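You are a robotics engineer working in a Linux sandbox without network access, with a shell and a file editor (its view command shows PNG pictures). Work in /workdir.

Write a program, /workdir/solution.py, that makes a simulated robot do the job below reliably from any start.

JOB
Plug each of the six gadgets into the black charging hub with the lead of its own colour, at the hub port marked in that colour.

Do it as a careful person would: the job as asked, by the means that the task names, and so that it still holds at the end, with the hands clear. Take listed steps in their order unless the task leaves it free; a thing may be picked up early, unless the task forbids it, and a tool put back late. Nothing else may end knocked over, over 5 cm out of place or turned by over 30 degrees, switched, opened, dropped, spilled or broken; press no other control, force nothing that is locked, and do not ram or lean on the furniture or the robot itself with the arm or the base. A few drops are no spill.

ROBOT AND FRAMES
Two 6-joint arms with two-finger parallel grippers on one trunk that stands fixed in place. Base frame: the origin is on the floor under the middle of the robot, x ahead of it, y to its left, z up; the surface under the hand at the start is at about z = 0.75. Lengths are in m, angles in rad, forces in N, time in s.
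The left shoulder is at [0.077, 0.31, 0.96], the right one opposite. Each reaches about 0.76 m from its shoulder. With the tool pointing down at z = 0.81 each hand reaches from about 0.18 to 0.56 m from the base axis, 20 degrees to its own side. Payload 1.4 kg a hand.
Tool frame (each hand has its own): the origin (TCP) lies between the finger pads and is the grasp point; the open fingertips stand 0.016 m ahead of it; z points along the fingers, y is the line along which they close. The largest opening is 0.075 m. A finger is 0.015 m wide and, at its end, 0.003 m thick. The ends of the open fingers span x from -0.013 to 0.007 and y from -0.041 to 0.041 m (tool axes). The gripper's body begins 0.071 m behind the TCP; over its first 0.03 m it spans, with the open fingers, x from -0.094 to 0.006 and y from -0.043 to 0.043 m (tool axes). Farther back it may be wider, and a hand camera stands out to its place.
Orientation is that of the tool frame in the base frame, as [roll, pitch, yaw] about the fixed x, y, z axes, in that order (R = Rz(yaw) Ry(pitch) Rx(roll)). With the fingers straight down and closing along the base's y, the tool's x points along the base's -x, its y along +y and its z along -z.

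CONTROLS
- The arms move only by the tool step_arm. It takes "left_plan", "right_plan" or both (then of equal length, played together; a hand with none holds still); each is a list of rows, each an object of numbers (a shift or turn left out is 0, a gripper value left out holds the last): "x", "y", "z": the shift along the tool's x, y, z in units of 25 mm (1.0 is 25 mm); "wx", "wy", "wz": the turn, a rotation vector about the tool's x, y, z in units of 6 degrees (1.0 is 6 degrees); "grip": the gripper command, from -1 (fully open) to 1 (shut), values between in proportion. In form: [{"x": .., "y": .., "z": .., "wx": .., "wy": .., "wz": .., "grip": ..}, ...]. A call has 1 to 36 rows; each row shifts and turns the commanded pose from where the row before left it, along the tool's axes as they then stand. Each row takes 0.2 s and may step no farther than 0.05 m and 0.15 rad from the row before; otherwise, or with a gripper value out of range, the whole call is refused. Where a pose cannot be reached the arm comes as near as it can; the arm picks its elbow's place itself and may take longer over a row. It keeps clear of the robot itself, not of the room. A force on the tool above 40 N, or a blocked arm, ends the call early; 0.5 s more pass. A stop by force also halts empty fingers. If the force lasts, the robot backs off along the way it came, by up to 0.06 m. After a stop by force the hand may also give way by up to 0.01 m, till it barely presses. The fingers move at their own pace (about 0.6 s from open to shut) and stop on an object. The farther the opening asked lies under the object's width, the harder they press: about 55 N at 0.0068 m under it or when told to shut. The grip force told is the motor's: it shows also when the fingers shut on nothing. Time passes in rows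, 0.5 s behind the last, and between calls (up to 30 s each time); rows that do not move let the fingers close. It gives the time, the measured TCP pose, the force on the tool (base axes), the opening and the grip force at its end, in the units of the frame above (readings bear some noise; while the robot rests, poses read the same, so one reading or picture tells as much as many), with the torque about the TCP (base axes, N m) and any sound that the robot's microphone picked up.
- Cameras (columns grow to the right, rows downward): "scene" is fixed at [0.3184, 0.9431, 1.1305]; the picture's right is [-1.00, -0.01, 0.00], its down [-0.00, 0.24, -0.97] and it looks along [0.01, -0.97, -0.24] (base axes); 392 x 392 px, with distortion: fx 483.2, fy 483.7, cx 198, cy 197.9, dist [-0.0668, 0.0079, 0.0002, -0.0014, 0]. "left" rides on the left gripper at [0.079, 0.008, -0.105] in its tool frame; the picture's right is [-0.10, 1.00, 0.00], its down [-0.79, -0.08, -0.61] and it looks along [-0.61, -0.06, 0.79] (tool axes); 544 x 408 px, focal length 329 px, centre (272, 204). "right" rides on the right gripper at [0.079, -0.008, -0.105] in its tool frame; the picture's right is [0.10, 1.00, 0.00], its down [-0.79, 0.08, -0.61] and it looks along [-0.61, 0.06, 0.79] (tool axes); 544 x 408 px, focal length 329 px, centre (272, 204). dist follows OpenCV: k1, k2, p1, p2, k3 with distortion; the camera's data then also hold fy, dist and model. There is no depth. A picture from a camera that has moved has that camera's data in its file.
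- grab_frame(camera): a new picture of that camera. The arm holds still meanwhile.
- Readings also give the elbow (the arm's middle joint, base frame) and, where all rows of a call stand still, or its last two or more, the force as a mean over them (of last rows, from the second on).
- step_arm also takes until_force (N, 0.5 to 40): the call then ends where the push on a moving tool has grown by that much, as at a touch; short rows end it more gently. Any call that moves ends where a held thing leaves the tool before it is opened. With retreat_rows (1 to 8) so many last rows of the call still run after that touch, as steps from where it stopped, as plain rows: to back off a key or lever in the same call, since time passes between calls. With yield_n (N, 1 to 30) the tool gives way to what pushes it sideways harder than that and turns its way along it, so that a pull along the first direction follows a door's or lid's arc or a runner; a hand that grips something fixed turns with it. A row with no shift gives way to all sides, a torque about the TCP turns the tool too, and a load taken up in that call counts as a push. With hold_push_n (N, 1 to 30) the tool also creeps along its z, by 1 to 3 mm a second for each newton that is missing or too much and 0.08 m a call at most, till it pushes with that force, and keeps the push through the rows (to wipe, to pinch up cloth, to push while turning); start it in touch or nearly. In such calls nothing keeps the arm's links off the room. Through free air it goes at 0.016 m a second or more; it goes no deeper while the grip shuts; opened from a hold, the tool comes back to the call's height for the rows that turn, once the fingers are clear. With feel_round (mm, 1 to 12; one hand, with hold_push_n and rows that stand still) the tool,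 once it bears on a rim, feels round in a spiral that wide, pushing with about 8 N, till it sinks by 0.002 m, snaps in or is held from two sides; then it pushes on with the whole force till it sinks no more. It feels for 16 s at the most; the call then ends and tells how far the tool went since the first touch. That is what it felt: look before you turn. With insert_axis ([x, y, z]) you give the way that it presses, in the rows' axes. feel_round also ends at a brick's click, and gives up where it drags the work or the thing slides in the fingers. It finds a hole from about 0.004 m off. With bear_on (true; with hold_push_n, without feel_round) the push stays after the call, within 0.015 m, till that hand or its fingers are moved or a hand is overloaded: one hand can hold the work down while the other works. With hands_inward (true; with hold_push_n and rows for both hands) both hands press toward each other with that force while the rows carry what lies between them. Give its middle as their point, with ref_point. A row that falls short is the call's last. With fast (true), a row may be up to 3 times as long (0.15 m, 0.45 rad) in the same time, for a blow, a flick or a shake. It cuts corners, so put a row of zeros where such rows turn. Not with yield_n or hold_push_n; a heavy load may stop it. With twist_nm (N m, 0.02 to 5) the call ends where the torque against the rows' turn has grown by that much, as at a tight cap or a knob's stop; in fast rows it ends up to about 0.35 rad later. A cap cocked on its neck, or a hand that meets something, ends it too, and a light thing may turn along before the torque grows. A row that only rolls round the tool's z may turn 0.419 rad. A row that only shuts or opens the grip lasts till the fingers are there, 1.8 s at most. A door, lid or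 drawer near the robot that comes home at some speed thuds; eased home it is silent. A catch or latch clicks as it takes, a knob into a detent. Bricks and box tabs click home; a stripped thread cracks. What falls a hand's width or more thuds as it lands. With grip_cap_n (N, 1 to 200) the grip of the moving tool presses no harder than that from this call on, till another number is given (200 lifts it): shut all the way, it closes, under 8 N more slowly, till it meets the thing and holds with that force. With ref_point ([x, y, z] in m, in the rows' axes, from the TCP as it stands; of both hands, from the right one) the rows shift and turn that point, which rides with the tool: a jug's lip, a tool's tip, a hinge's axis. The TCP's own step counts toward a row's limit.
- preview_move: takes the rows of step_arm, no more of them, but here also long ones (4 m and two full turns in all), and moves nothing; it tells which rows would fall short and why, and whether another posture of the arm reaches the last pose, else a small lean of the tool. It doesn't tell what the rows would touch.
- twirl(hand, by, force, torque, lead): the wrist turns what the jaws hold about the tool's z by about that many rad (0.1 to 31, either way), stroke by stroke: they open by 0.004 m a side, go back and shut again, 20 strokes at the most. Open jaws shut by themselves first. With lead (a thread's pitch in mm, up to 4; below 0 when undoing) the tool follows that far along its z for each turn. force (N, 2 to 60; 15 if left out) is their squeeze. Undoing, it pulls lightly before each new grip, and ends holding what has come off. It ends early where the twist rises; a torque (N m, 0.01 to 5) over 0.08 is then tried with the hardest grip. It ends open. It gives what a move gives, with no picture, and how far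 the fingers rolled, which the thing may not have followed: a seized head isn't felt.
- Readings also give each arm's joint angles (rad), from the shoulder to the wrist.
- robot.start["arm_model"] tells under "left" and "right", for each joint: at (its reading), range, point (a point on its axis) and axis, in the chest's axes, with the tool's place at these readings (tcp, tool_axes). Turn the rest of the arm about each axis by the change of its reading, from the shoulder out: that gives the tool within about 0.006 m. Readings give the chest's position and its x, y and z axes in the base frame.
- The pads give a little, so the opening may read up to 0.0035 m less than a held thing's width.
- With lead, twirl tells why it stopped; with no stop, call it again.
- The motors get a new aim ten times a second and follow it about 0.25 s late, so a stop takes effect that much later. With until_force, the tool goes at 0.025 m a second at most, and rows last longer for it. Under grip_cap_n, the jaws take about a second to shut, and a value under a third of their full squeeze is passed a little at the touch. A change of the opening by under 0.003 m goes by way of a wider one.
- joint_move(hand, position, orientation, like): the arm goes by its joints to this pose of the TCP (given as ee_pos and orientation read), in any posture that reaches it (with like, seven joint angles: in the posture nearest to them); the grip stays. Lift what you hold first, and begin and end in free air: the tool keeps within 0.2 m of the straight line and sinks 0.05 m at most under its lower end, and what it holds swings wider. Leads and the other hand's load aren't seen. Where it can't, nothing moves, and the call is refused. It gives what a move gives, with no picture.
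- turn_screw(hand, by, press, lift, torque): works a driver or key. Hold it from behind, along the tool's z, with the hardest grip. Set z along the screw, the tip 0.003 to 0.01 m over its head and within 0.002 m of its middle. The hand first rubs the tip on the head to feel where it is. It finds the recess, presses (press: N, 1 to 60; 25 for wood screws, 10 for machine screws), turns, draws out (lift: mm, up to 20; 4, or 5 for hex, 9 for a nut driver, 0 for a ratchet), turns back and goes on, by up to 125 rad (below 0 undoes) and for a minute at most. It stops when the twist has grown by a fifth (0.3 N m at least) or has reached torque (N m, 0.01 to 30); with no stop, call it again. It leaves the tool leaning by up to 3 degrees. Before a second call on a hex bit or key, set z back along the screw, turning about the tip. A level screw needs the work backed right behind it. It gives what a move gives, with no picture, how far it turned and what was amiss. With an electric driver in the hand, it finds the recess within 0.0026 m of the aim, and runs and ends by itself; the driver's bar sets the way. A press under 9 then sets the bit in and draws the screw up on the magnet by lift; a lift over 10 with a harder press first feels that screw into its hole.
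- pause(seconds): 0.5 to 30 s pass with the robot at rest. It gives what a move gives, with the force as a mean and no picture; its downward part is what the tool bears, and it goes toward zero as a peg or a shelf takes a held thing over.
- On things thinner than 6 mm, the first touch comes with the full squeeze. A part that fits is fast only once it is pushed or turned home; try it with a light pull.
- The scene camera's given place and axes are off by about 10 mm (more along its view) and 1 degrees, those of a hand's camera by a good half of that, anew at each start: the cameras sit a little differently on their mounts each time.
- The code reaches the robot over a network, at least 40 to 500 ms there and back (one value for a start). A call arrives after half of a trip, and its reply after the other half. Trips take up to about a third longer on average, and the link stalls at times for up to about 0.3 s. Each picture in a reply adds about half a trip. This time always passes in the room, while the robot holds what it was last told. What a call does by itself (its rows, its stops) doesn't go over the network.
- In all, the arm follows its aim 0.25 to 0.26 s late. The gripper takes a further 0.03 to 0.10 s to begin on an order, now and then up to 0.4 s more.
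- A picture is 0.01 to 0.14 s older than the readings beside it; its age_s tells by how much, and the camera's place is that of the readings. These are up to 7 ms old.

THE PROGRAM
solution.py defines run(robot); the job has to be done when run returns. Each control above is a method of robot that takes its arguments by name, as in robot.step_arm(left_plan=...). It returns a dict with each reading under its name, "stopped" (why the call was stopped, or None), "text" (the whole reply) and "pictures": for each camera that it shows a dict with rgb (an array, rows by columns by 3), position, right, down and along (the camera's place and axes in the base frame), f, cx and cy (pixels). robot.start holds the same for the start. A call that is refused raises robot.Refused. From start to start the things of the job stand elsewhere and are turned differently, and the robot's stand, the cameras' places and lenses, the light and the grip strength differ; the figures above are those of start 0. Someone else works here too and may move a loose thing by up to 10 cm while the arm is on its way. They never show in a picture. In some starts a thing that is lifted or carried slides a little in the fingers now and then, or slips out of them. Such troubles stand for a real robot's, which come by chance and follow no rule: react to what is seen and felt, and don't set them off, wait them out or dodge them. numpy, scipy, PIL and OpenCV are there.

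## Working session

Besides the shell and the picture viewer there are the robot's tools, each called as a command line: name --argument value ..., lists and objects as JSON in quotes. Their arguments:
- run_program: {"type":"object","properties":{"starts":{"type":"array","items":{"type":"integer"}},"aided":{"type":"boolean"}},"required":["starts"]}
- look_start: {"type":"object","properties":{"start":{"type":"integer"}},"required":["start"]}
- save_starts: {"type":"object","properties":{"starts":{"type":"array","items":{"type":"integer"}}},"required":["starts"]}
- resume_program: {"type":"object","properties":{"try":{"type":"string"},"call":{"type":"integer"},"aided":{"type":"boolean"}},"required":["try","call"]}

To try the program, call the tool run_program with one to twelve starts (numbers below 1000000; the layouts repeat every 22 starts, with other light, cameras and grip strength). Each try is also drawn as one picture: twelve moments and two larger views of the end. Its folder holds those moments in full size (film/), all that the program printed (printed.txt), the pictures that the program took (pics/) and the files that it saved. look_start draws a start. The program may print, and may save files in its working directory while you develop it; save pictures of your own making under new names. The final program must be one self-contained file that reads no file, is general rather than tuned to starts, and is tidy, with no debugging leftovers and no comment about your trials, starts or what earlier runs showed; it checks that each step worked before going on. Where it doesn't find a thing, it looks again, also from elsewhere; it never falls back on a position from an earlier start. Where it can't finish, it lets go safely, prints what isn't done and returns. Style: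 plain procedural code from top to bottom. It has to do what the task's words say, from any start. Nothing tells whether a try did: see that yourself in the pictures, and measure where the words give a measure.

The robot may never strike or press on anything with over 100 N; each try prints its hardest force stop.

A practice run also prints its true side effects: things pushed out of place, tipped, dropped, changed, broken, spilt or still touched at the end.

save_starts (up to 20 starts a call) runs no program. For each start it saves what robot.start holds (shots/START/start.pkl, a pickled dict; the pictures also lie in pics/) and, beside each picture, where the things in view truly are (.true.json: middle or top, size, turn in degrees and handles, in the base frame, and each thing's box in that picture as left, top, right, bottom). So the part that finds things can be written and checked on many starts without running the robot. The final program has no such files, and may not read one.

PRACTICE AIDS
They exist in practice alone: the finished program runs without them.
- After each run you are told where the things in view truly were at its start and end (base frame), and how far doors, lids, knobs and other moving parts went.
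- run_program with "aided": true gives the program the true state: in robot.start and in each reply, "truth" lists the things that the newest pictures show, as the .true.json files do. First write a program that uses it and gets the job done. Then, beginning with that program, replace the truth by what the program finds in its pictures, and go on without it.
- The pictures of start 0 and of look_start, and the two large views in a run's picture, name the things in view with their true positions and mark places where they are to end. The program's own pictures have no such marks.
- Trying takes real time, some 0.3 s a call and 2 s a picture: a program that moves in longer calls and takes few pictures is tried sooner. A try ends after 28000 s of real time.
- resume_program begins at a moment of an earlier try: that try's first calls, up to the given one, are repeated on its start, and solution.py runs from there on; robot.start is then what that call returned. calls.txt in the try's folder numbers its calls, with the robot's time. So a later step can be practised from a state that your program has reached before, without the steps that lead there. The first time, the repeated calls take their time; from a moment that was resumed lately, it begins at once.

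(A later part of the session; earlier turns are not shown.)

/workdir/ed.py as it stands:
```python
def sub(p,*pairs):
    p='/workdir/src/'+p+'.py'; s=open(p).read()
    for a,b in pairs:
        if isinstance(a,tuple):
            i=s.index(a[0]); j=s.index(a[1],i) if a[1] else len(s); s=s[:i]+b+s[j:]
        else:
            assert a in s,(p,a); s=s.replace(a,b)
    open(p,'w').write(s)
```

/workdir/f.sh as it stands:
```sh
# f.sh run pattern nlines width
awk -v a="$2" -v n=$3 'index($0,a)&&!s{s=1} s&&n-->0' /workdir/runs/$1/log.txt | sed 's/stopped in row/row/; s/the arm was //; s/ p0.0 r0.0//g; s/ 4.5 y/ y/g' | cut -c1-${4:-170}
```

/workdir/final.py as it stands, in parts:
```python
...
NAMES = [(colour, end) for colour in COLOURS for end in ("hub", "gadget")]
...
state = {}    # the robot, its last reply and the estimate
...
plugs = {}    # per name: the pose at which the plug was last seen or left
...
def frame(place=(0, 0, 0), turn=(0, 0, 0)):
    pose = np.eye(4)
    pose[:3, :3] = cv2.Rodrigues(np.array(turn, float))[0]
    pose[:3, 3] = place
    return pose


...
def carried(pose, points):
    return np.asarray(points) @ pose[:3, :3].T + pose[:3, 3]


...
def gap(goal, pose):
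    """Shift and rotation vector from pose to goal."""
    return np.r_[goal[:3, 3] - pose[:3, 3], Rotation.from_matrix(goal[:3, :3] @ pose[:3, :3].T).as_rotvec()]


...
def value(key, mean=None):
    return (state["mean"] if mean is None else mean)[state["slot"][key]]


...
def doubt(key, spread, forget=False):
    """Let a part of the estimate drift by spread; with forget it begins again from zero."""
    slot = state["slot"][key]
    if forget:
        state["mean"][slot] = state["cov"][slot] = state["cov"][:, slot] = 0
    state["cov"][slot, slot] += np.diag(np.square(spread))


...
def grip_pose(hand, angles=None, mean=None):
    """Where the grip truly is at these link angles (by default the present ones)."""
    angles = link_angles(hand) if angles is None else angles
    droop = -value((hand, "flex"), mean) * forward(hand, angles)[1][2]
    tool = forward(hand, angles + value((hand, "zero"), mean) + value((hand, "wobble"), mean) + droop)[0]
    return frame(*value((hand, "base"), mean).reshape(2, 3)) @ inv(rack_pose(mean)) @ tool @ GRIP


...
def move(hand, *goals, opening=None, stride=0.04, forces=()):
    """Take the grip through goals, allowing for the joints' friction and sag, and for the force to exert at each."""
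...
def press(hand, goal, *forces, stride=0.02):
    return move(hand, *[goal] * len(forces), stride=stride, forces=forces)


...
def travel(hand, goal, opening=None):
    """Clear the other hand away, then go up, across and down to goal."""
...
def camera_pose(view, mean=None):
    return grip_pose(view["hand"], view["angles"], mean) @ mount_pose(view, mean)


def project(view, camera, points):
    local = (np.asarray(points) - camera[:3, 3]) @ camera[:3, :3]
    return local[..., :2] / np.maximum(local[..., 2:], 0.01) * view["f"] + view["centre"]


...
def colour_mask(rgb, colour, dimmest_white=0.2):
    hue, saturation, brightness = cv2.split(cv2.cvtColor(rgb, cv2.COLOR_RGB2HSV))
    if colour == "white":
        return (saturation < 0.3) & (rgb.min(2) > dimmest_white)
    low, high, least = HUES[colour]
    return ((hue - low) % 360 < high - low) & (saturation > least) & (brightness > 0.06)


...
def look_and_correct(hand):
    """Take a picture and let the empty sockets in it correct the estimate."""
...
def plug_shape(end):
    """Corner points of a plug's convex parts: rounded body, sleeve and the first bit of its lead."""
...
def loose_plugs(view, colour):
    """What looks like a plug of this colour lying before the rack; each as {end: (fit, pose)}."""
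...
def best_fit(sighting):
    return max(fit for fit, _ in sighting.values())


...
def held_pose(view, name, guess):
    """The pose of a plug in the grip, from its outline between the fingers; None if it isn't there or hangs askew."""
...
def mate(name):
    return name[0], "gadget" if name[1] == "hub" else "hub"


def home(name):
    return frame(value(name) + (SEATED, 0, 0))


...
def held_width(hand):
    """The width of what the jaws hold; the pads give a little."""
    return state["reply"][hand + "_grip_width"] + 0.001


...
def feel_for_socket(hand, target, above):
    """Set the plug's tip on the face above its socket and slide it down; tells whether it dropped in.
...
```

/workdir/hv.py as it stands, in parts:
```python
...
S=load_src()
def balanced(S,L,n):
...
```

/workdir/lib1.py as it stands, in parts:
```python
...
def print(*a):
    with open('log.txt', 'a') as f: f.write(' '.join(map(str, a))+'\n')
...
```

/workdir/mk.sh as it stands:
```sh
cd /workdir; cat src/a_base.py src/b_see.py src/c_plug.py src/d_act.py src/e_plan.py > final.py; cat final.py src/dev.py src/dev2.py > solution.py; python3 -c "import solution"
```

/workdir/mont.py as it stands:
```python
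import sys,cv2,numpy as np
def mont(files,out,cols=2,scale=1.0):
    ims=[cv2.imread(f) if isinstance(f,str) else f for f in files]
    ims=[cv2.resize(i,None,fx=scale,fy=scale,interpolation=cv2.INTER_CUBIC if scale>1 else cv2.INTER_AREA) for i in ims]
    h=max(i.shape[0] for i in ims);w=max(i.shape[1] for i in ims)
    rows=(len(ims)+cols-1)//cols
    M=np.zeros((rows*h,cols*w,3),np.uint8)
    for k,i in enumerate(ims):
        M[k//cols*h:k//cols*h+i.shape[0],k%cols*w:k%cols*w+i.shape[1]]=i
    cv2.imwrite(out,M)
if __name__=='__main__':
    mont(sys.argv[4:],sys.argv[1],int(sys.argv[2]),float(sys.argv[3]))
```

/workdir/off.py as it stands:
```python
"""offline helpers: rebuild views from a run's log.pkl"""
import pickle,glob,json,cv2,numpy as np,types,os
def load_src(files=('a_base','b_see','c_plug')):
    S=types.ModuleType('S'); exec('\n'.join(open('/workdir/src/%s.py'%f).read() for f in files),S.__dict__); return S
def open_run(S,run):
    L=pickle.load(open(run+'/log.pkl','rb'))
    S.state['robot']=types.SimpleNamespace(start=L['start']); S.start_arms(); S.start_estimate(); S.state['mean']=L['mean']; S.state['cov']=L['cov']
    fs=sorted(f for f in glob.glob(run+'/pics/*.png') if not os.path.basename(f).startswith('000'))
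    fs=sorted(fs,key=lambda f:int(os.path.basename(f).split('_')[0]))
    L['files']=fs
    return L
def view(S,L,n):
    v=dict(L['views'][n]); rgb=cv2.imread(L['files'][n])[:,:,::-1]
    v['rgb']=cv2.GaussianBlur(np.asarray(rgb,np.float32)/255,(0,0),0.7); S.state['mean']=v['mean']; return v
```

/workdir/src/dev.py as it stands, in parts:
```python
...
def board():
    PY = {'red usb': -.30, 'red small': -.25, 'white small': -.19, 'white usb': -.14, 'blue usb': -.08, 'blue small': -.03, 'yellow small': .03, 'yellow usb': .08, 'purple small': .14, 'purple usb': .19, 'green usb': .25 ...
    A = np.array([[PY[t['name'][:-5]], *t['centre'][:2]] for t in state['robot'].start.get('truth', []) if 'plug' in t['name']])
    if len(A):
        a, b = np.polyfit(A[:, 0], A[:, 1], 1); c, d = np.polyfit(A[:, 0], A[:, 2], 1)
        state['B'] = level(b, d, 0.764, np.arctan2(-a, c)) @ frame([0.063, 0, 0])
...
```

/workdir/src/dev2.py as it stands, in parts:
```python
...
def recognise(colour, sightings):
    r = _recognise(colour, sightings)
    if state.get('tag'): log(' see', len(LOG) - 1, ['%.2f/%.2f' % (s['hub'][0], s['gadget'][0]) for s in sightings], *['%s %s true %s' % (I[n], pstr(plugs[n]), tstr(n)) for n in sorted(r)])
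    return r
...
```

View /workdir/v/p.png

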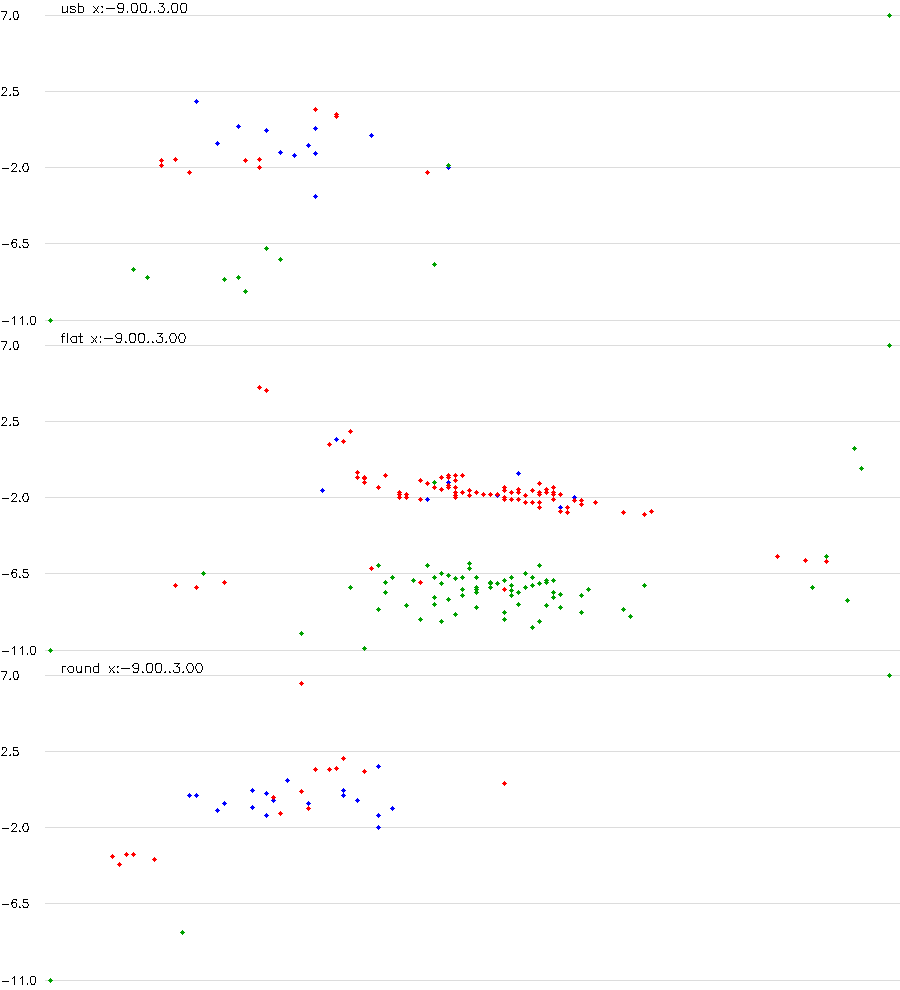

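```bash
cd /workdir && cat > lv.py <<'E'
"""show loose views with mask: python3 lv.py out colour run:n ..."""
import sys,cv2,numpy as np
from hv import *
T=[]
for a in sys.argv[3:]:
    run,n=a.split(':'); L=open_run(S,'runs/'+run); v=balanced(S,L,int(n)); col=sys.argv[2]
    m=S.colour_mask(v['rgb'],col,0.3) if 'plug_mask' not in S.__dict__ else S.plug_mask(v,col)
    im=(np.clip(v['rgb'][:,:,::-1]*1.4,0,1)*255).astype(np.uint8); mk=np.dstack([m*150]*3).astype(np.uint8)
    cam=S.camera_pose(v); ss=S.loose_plugs(v,col)
    for s in ss:
        end=max(s,key=lambda e:s[e][0])
        for part in S.plug_shape(end):
            cv2.polylines(mk,[cv2.convexHull((S.project(v,cam,S.carried(s[end][1],part))*16).round().astype(np.int32))],True,(0,255,255),1,cv2.LINE_AA,4)
    t=np.hstack([im[::-1,::-1][60:380,100:444],mk[::-1,::-1][60:380,100:444]]).copy(); cv2.putText(t,a+' '+' '.join('%.2f/%.2f'%(s['hub'][0],s['gadget'][0]) for s in ss),(3,14),0,.5,(255,255,255)); T.append(t)
while len(T)%2: T.append(T[0]*0)
cv2.imwrite(sys.argv[1],np.vstack([np.hstack(T[i:i+2]) for i in range(0,len(T),2)]))
E
python3 lv.py v/l.png white 018_start21:77 018_start21:79 018_start21:80 018_start21:95 018_start5:71 018_start0:63
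```

```text
(no output)
```

View /workdir/v/l.png

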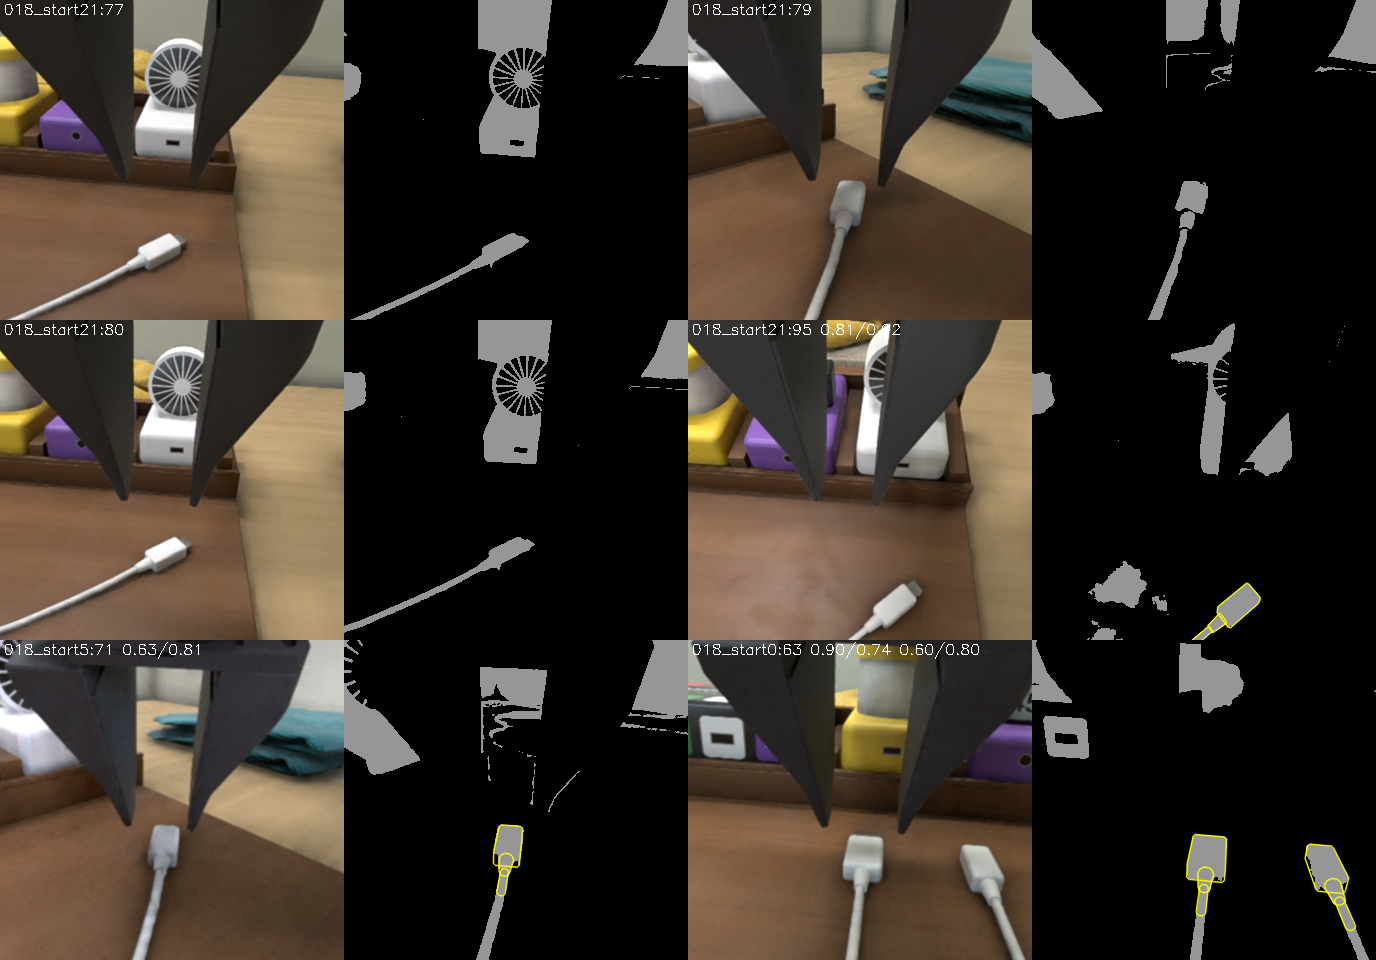

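```bash
cd /workdir && python3 - <<'E'
from ed import sub
sub('b_see',('def colour_mask(rgb, colour, dimmest_white=0.2):','def colour_mask(rgb, colour):'),('(rgb.min(2) > dimmest_white)','(rgb.min(2) > 0.2)'))
sub('c_plug',('''def loose_plugs(view, colour):''','''def plug_mask(view, colour):
    """The pixels of a lead on the board. White counts only where it stands out, as the board's sheen is pale too."""
    if colour != "white":
        return colour_mask(view["rgb"], colour)
    _, saturation, brightness = cv2.split(cv2.cvtColor(view["rgb"], cv2.COLOR_RGB2HSV))
    around = cv2.morphologyEx(cv2.medianBlur(saturation, 5), cv2.MORPH_CLOSE, np.ones((51, 51)))
    return (saturation < np.minimum(0.65 * around, 0.3)) & (brightness > 0.2)


def loose_plugs(view, colour):'''),('colour_mask(view["rgb"], colour, dimmest_white=0.3)','plug_mask(view, colour)'))
E
python3 lv.py v/l.png white 018_start21:77 018_start21:79 018_start21:80 018_start21:95 018_start5:71 018_start0:63
cat > tw.py <<'E'
from hv import *
import glob,multiprocessing as mp
def go(run):
    L=open_run(S,run); out=[]
    for n,v in enumerate(L['views'][:130]):
        if n<20 or 'guess' in v: continue
        if n+1<len(L['views']) and 'guess' in L['views'][n+1]: continue
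        if v.get('tag') and v['tag'][0]!='W' and not (n+1<len(L['views']) and (L['views'][n+1].get('tag') or ' ')[0]=='W'): continue
        v=balanced(S,L,n); ss=S.loose_plugs(v,'white')
        if ss: out.append('%d:'%n+','.join('%.0f@%.0f'%(100*S.best_fit(s),(s['hub'][1][1,3]-np.mean([S.value(k)[1] for k in S.NAMES[::2]]))*100) for s in ss))
    return run[5:]+' '+' '.join(out[:24])
with mp.Pool(8) as p: print('\n'.join(p.map(go,sorted(glob.glob('runs/01[78]_*')))))
E
time python3 tw.py
```

```text
017_start0 25:99@-14 26:100@-19,99@-14 27:99@-19 75:100@-14,99@-19 76:99@-19,99@-14 79:99@-19 80:99@-19
017_start15 25:99@-14 26:99@-14,99@-19 27:95@-19
017_start16 21:70@-19 25:99@-14 26:100@-19,99@-14 27:98@-19 64:99@-14,99@-19 65:97@-19,90@-14 68:98@-14 69:90@-14
017_start18 25:99@-14 26:100@-19,99@-14 27:99@-19
017_start2 25:99@-14 26:100@-19,99@-14 27:98@-19
017_start21 25:99@-14 26:99@-19,98@-14 27:95@-19
017_start3 25:99@-14 26:99@-19,99@-14 27:98@-19 78:99@-19,99@-14 79:98@-19,96@-14 82:98@-19 83:98@-19
017_start5 25:100@-14 26:99@-14,82@-19 27:99@-19 65:100@-19,99@-14 66:99@-14,98@-19 69:99@-14 70:95@-14
018_start0 23:99@-14 25:100@-14,99@-19 27:99@-19 62:99@-14,99@-19 63:99@-14,99@-19 66:99@-19 67:98@-19
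018_start15 24:99@-14 26:100@-19,99@-14 27:97@-19 70:100@-14,99@-19 71:98@-14,98@-19 74:99@-19 75:98@-19 78:97@-30 79:96@-31 82:98@-30 83:96@-30 86:98@-30
018_start16 21:72@-19 22:99@-19,98@-14 23:100@-14 24:93@-19
018_start18 22:100@-14 24:99@-19,99@-14 26:98@-19 74:99@-14,99@-19 75:97@-14,96@-19 78:99@-19 79:98@-19
018_start2 24:99@-14 26:99@-19,99@-14 27:98@-19
018_start21 24:99@-14 26:99@-19,97@-14 27:94@-19 69:99@-19,99@-14 70:98@-19,98@-14 73:97@-19 74:98@-19 77:97@-30 78:96@-30 79:95@-30 80:97@-30 81:95@-30 82:96@-30 83:97@-30 95:98@-30 96:94@-30 97:96@-30
018_start3 21:62@-19 22:99@-14 23:100@-14,99@-19 25:96@-19
018_start5 23:100@-14 25:100@-19,100@-14 27:100@-19 62:100@-19,99@-14 63:100@-14,99@-19 66:98@-19 67:98@-19 70:84@-30 71:96@-30 74:86@-30 75:96@-30 78:85@-30 79:96@-30 82:85@-30
real	0m17.188s
user	0m32.235s
sys	0m1.414s
```

View /workdir/v/l.png

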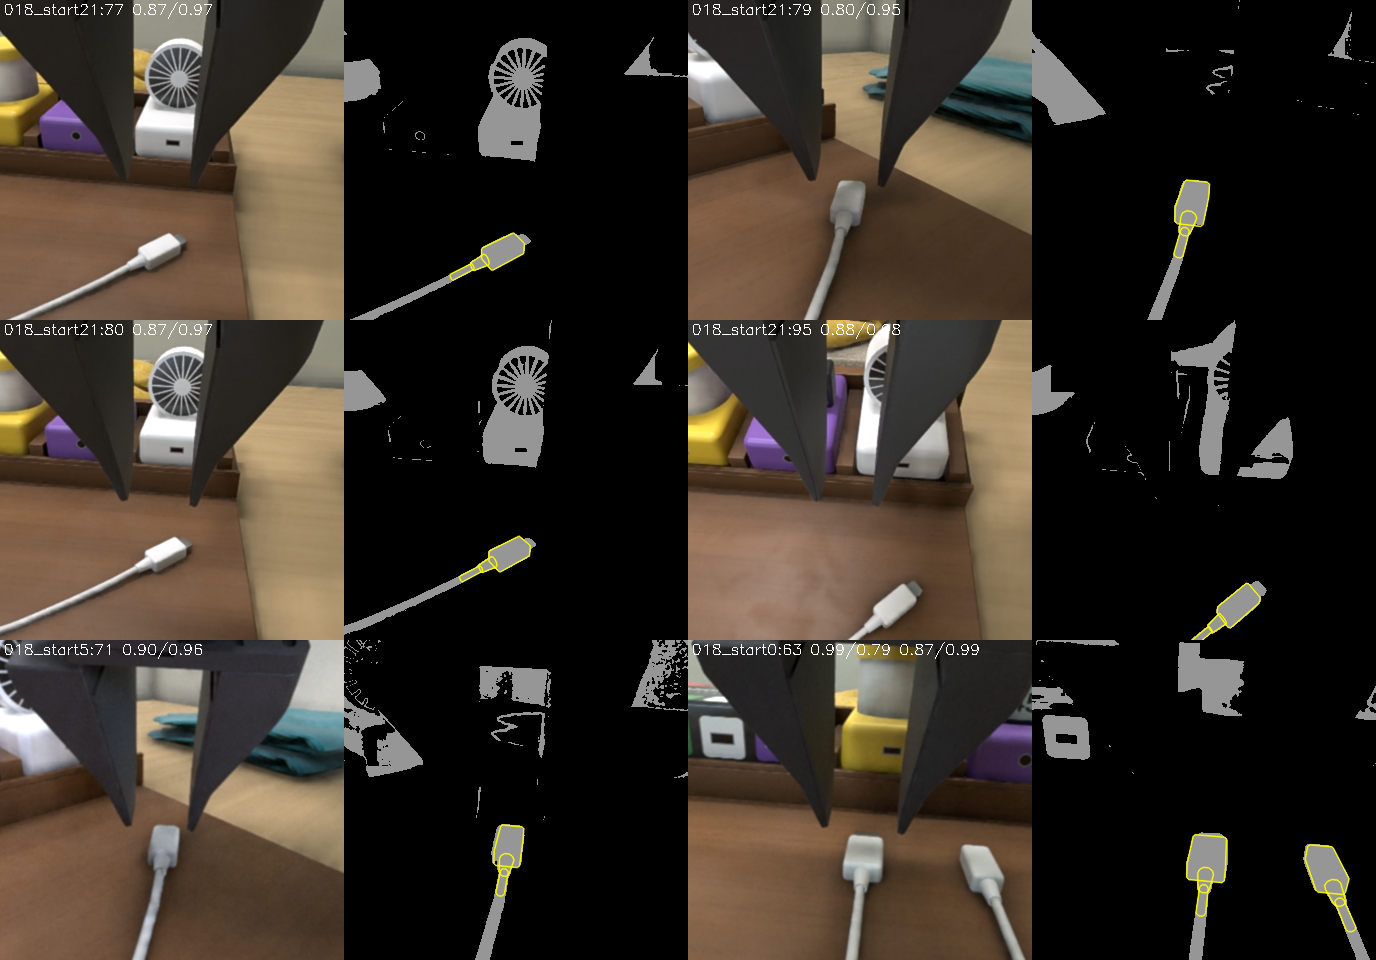

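```bash
cd /workdir && grep -n "plug_mask\|dimmest" src/*.py; sed -n '/^def feel_for_socket/,/^def carry/p' src/d_act.py | head -30; sh f.sh 018_start18 '== Bs!' 16; grep -h -E 'ease|done' runs/018_start0/log.txt | grep -A1 ease | cut -c1-110 | head -40
```

```text
src/c_plug.py:42:def plug_mask(view, colour):
src/c_plug.py:53:    camera, mask = camera_pose(view), plug_mask(view, colour)
def feel_for_socket(hand, target, above):
    """Set the plug's tip on the face above its socket and slide it down; tells whether it dropped in.

    target is the grip's pose with the plug home.
    """
    def offset():
        return gap(grip_pose(hand), target)[:3]

    for _ in range(3):
        move(hand, frame((-0.023, 0, above)) @ target, stride=0.015)
        move(hand, frame((-0.013, 0, above)) @ target, stride=0.005)
        if abs(offset()[1]) < 0.0007:
            break
    press(hand, frame((-0.006, 0, above)) @ target, (0, 0, 0), (5, 0, -0.5), (1.5, 0, -0.2), stride=0.012)
    face = offset()[0]
    for height in (-0.002, -0.005, -0.008):
        press(hand, frame((face, 0, height)) @ target, (1.5, 0, -0.2), stride=0.002)
        if offset()[0] > face + 0.0013:
            return True
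    return False


def push_home(hand, forces):
    """Push an entered plug with one force after another, rocking it, till it snaps in or the arm gives up.

    The push slopes down a little, or it would tip the gadget.
    """
    goal, ramp = frame((0.003, 0, 0.0005)) @ grip_pose(hand), [(4, 0, -0.8), (8, 0, -1.6)]
    for force in forces:
        rocking = [(force, y, z - 0.2 * force) for y, z in ((0, 0), (1, -1), (-1, -1), (-1, 1), (1, 1), (0, 0))]
 284.9 == Bs! left call 158
 287.8  see 43 ['0.75/0.92', '0.91/0.81'] Bs (-89.8 209.7 y7.3) true (-92.7 209.2 5 y8 t89 h10) Bu (-97.5 180.8 y11.6) true (-103.8 181.3 6 y12 t86 h14)
 294.3   picked 0.0113 z 2.9 (-87.7 208.2 28 y8 t90 h9)
 298.8  held 45 w 0.0113 guess [10.5  2.5] fit [10.4  2.8] pitch -0.4 (-66.7 300.2 35.4 y0.0 p-1.0 r0.1) true (-69.1 300.0 34 y-0 t89 h10) own False 1
 302.5    near [-10.8  -0.3   3.6] (-26.1 299.8 41 y1 t90 h9) 
 305.3    touch [-6.1  0.8  4.8] (-21.1 300.7 42 y-0 t90 h9) [-0.5, 1.0, -1.2]
 307.2    slide [-5.1  0.6 -0.5] (-20.1 299.7 37 y-0 t91 h10) [-1.8, -1.3, 0.8]
 308.5    slide [-4.1  0.7 -0.8] (-19.1 299.7 37 y-0 t91 h9) [-2.9, -0.9, 3.1]
 311.5    push 10.5 [0.5 0.6 0.9] (-17.1 299.7 37 y-0 t91 h10) [-7.7, 1.0, 0.4]
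 313.9    push 12.5 [1.8 0.8 1. ] (-16.1 299.7 37 y-0 t91 h10) [-9.3, 0.0, -0.9]
 316.7        ['heard: snap', 'row 8 (left hand): blocked;=']
 316.7    push 15 [ 1.7  0.8 -0.6] (-13.1 299.7 37 y-0 t91 h10) [0.8, -0.7, 1.0]
 318.7    ease [1.6 0.7 0.1] (-13.1 299.7 37 y-0 t92 h11) [2.0, -0.3, -2.2]
 321.6   done (-13.1 299.7 36 y-0 t92 h11)
 323.9  see 46 ['0.83/0.80'] Bu (-82.3 183.5 y-27.9) true (-85.8 183.2 4 y-27 t90 h9)
 323.9 == Bu265 left call 181
 215.5    ease [ 1.4  1.6 -0.3] (-13.0 150.6 37 y1 t91 h10) [0.5, -0.4, -0.5]
 218.4   done (-13.0 150.6 37 y1 t91 h10)
--
 290.1    ease [ 2.3  0.2 -0.9] (-13.8 298.6 37 y1 t90 h10) [0.8, 0.1, -2.4]
 292.9   done (-13.8 298.6 37 y1 t90 h10)
--
 541.4    ease [ 1.8  1.4 -1.9] (-14.4 225.6 37 y1 t91 h10) [-0.1, 0.6, -0.8]
 544.2   done (-14.4 225.6 37 y1 t91 h10)
 594.3    ease [2.8 1.6 0.4] - [1.1, 0.5, -1.5]
 597.1   done -
 662.3    ease [ 3.2 -0.8 -1.3] - [0.7, -0.2, -1.0]
 665.1   done -
--
 723.5    ease [ 3.2  0.4 -2.6] (-11.9 -82.4 37 y-0 t91 h10) [3.2, 0.5, -1.4]
 726.4   done (-11.9 -82.4 37 y-0 t91 h10)
 757.1    ease [ 2.7 -0.5 -0.2] (-12.1 -225.4 38 y1 t88 h10) [1.4, 0.2, -1.0]
 760.2   done (-12.1 -225.4 37 y1 t88 h11)
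--
 941.8    ease [ 4.6  0.8 -1.5] (-11.1 16.6 37 y1 t91 h10) [1.6, 0.4, -0.8]
 944.6   done (-11.1 16.6 37 y1 t91 h10)
1048.0    ease [ 3.  -2.8 -0.7] (-12.5 -151.4 37 y1 t89 h10) [0.4, -0.6, 1.3]
1050.9   done (-12.5 -151.4 37 y1 t90 h10)
1091.3    ease [ 3.4 -0.2 -0.3] (-11.4 -16.4 36 y-0 t92 h11) [0.5, 0.7, -0.1]
1094.2   done (-11.4 -16.4 37 y1 t91 h10)
--
1226.7    ease [ 3.5  0.8 -1.3] (-11.6 81.6 36 y1 t92 h11) [-0.9, 0.5, -1.2]
1229.6   done (-11.6 81.6 36 y1 t92 h11)
1266.7    ease [ 2.2 -0.6 -1.5] (-11.9 48.6 36 y1 t92 h11) [-1.2, 1.5, -1.6]
1269.5   done (-11.9 48.6 36 y1 t92 h11)
```

```bash
cd /workdir && python3 - <<'E'
from ed import sub
sub('d_act',(('def feel_for_socket','def carry'),'''def feel_for_socket(hand, target, above):
    """Set the plug's tip on the face above its socket and slide it down; tells whether it caught in the socket.

    target is the grip's pose with the plug home.
    """
    def offset():
        return gap(grip_pose(hand), target)[:3]

    for _ in range(3):
        move(hand, frame((-0.023, 0, above)) @ target, stride=0.015)
        move(hand, frame((-0.013, 0, above)) @ target, stride=0.005)
        if abs(offset()[1]) < 0.0007:
            break
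    press(hand, frame((-0.006, 0, above)) @ target, (0, 0, 0), (5, 0, -0.5), (1.5, 0, -0.2), stride=0.012)
    face = offset()[0]
    lower = 0.6 * max(face + 0.0035, 0)  # a plug that touches late sits nearer the camera than it looked, so higher
    for depth in (0.002 + lower, 0.008 + lower):
        press(hand, frame((face, 0, -depth)) @ target, (1.5, 0, -0.2), stride=0.002)
    return offset()[2] > -0.004 - lower


def push_home(hand):
    """Push a plug that has caught harder and harder, rocking it, till it snaps in or the arm gives up.

    The push slopes down a little, or it would tip the gadget.
    """
    goal, ramp = frame((0.0035, 0, 0.001)) @ grip_pose(hand), [(4, 0, -0.8), (8, 0, -1.6)]
    for force in (10.5, 12.5, 14.5, 17, 19):
        rocking = [(force, y, z - 0.2 * force) for y, z in ((0, 0), (1, -1), (-1, -1), (-1, 1), (1, 1), (0, 0))]
        free, ramp = press(hand, goal, *ramp, *rocking, stride=0.03), []
        if state["snapped"] or not free:
            break
    press(hand, goal, *[(8, 0, -1.6)] * free, (4, 0, -1.5), (0, 0, -0.5))


def insert(hand, name, held):
    """Bring a held plug to its socket and push it home. Tells whether it snapped in."""
    def before(distance, y=0.0, z=0.0):
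        """The grip's pose with the plug so far before its socket; y counts towards the lead's other end."""
        return frame((-distance, y * np.sign(plugs[mate(name)][1, 3] - value(name)[1]), z)) @ home(name) @ inv(held)

    travel(hand, before(0.035, 0.022, 0.035))
    if held_width(hand) < 0.007:
        return False
    doubt(name, (0.0003, 0.0007, 0.0003))
    look_and_correct(hand)
    move(hand, before(0.062, 0, 0.025), before(0.062))
    held, pushes, state["snapped"] = held_pose(look_and_correct(hand), name, held), 0, False
    for y, above in ((-0.7, 3), (-2.5, 3), (1.2, 3), (-0.7, 6), (-4.3, 4), (3, 4)):
        if held is None or held_width(hand) < 0.007 or pushes == 2:
            return False
        if feel_for_socket(hand, before(0, y / 1000), above / 1000):
            push_home(hand)
            pushes += 1
            doubt("rack", (0.0005, 0.0003, 0, 0.001))
        if state["snapped"]:
            return True
        move(hand, frame((-0.015, 0, 0)) @ grip_pose(hand), stride=0.015)
    doubt(name, (0.001, 0.002, 0.002))
    return False


'''))
E
sh mk.sh
```

```text
(no output)
```

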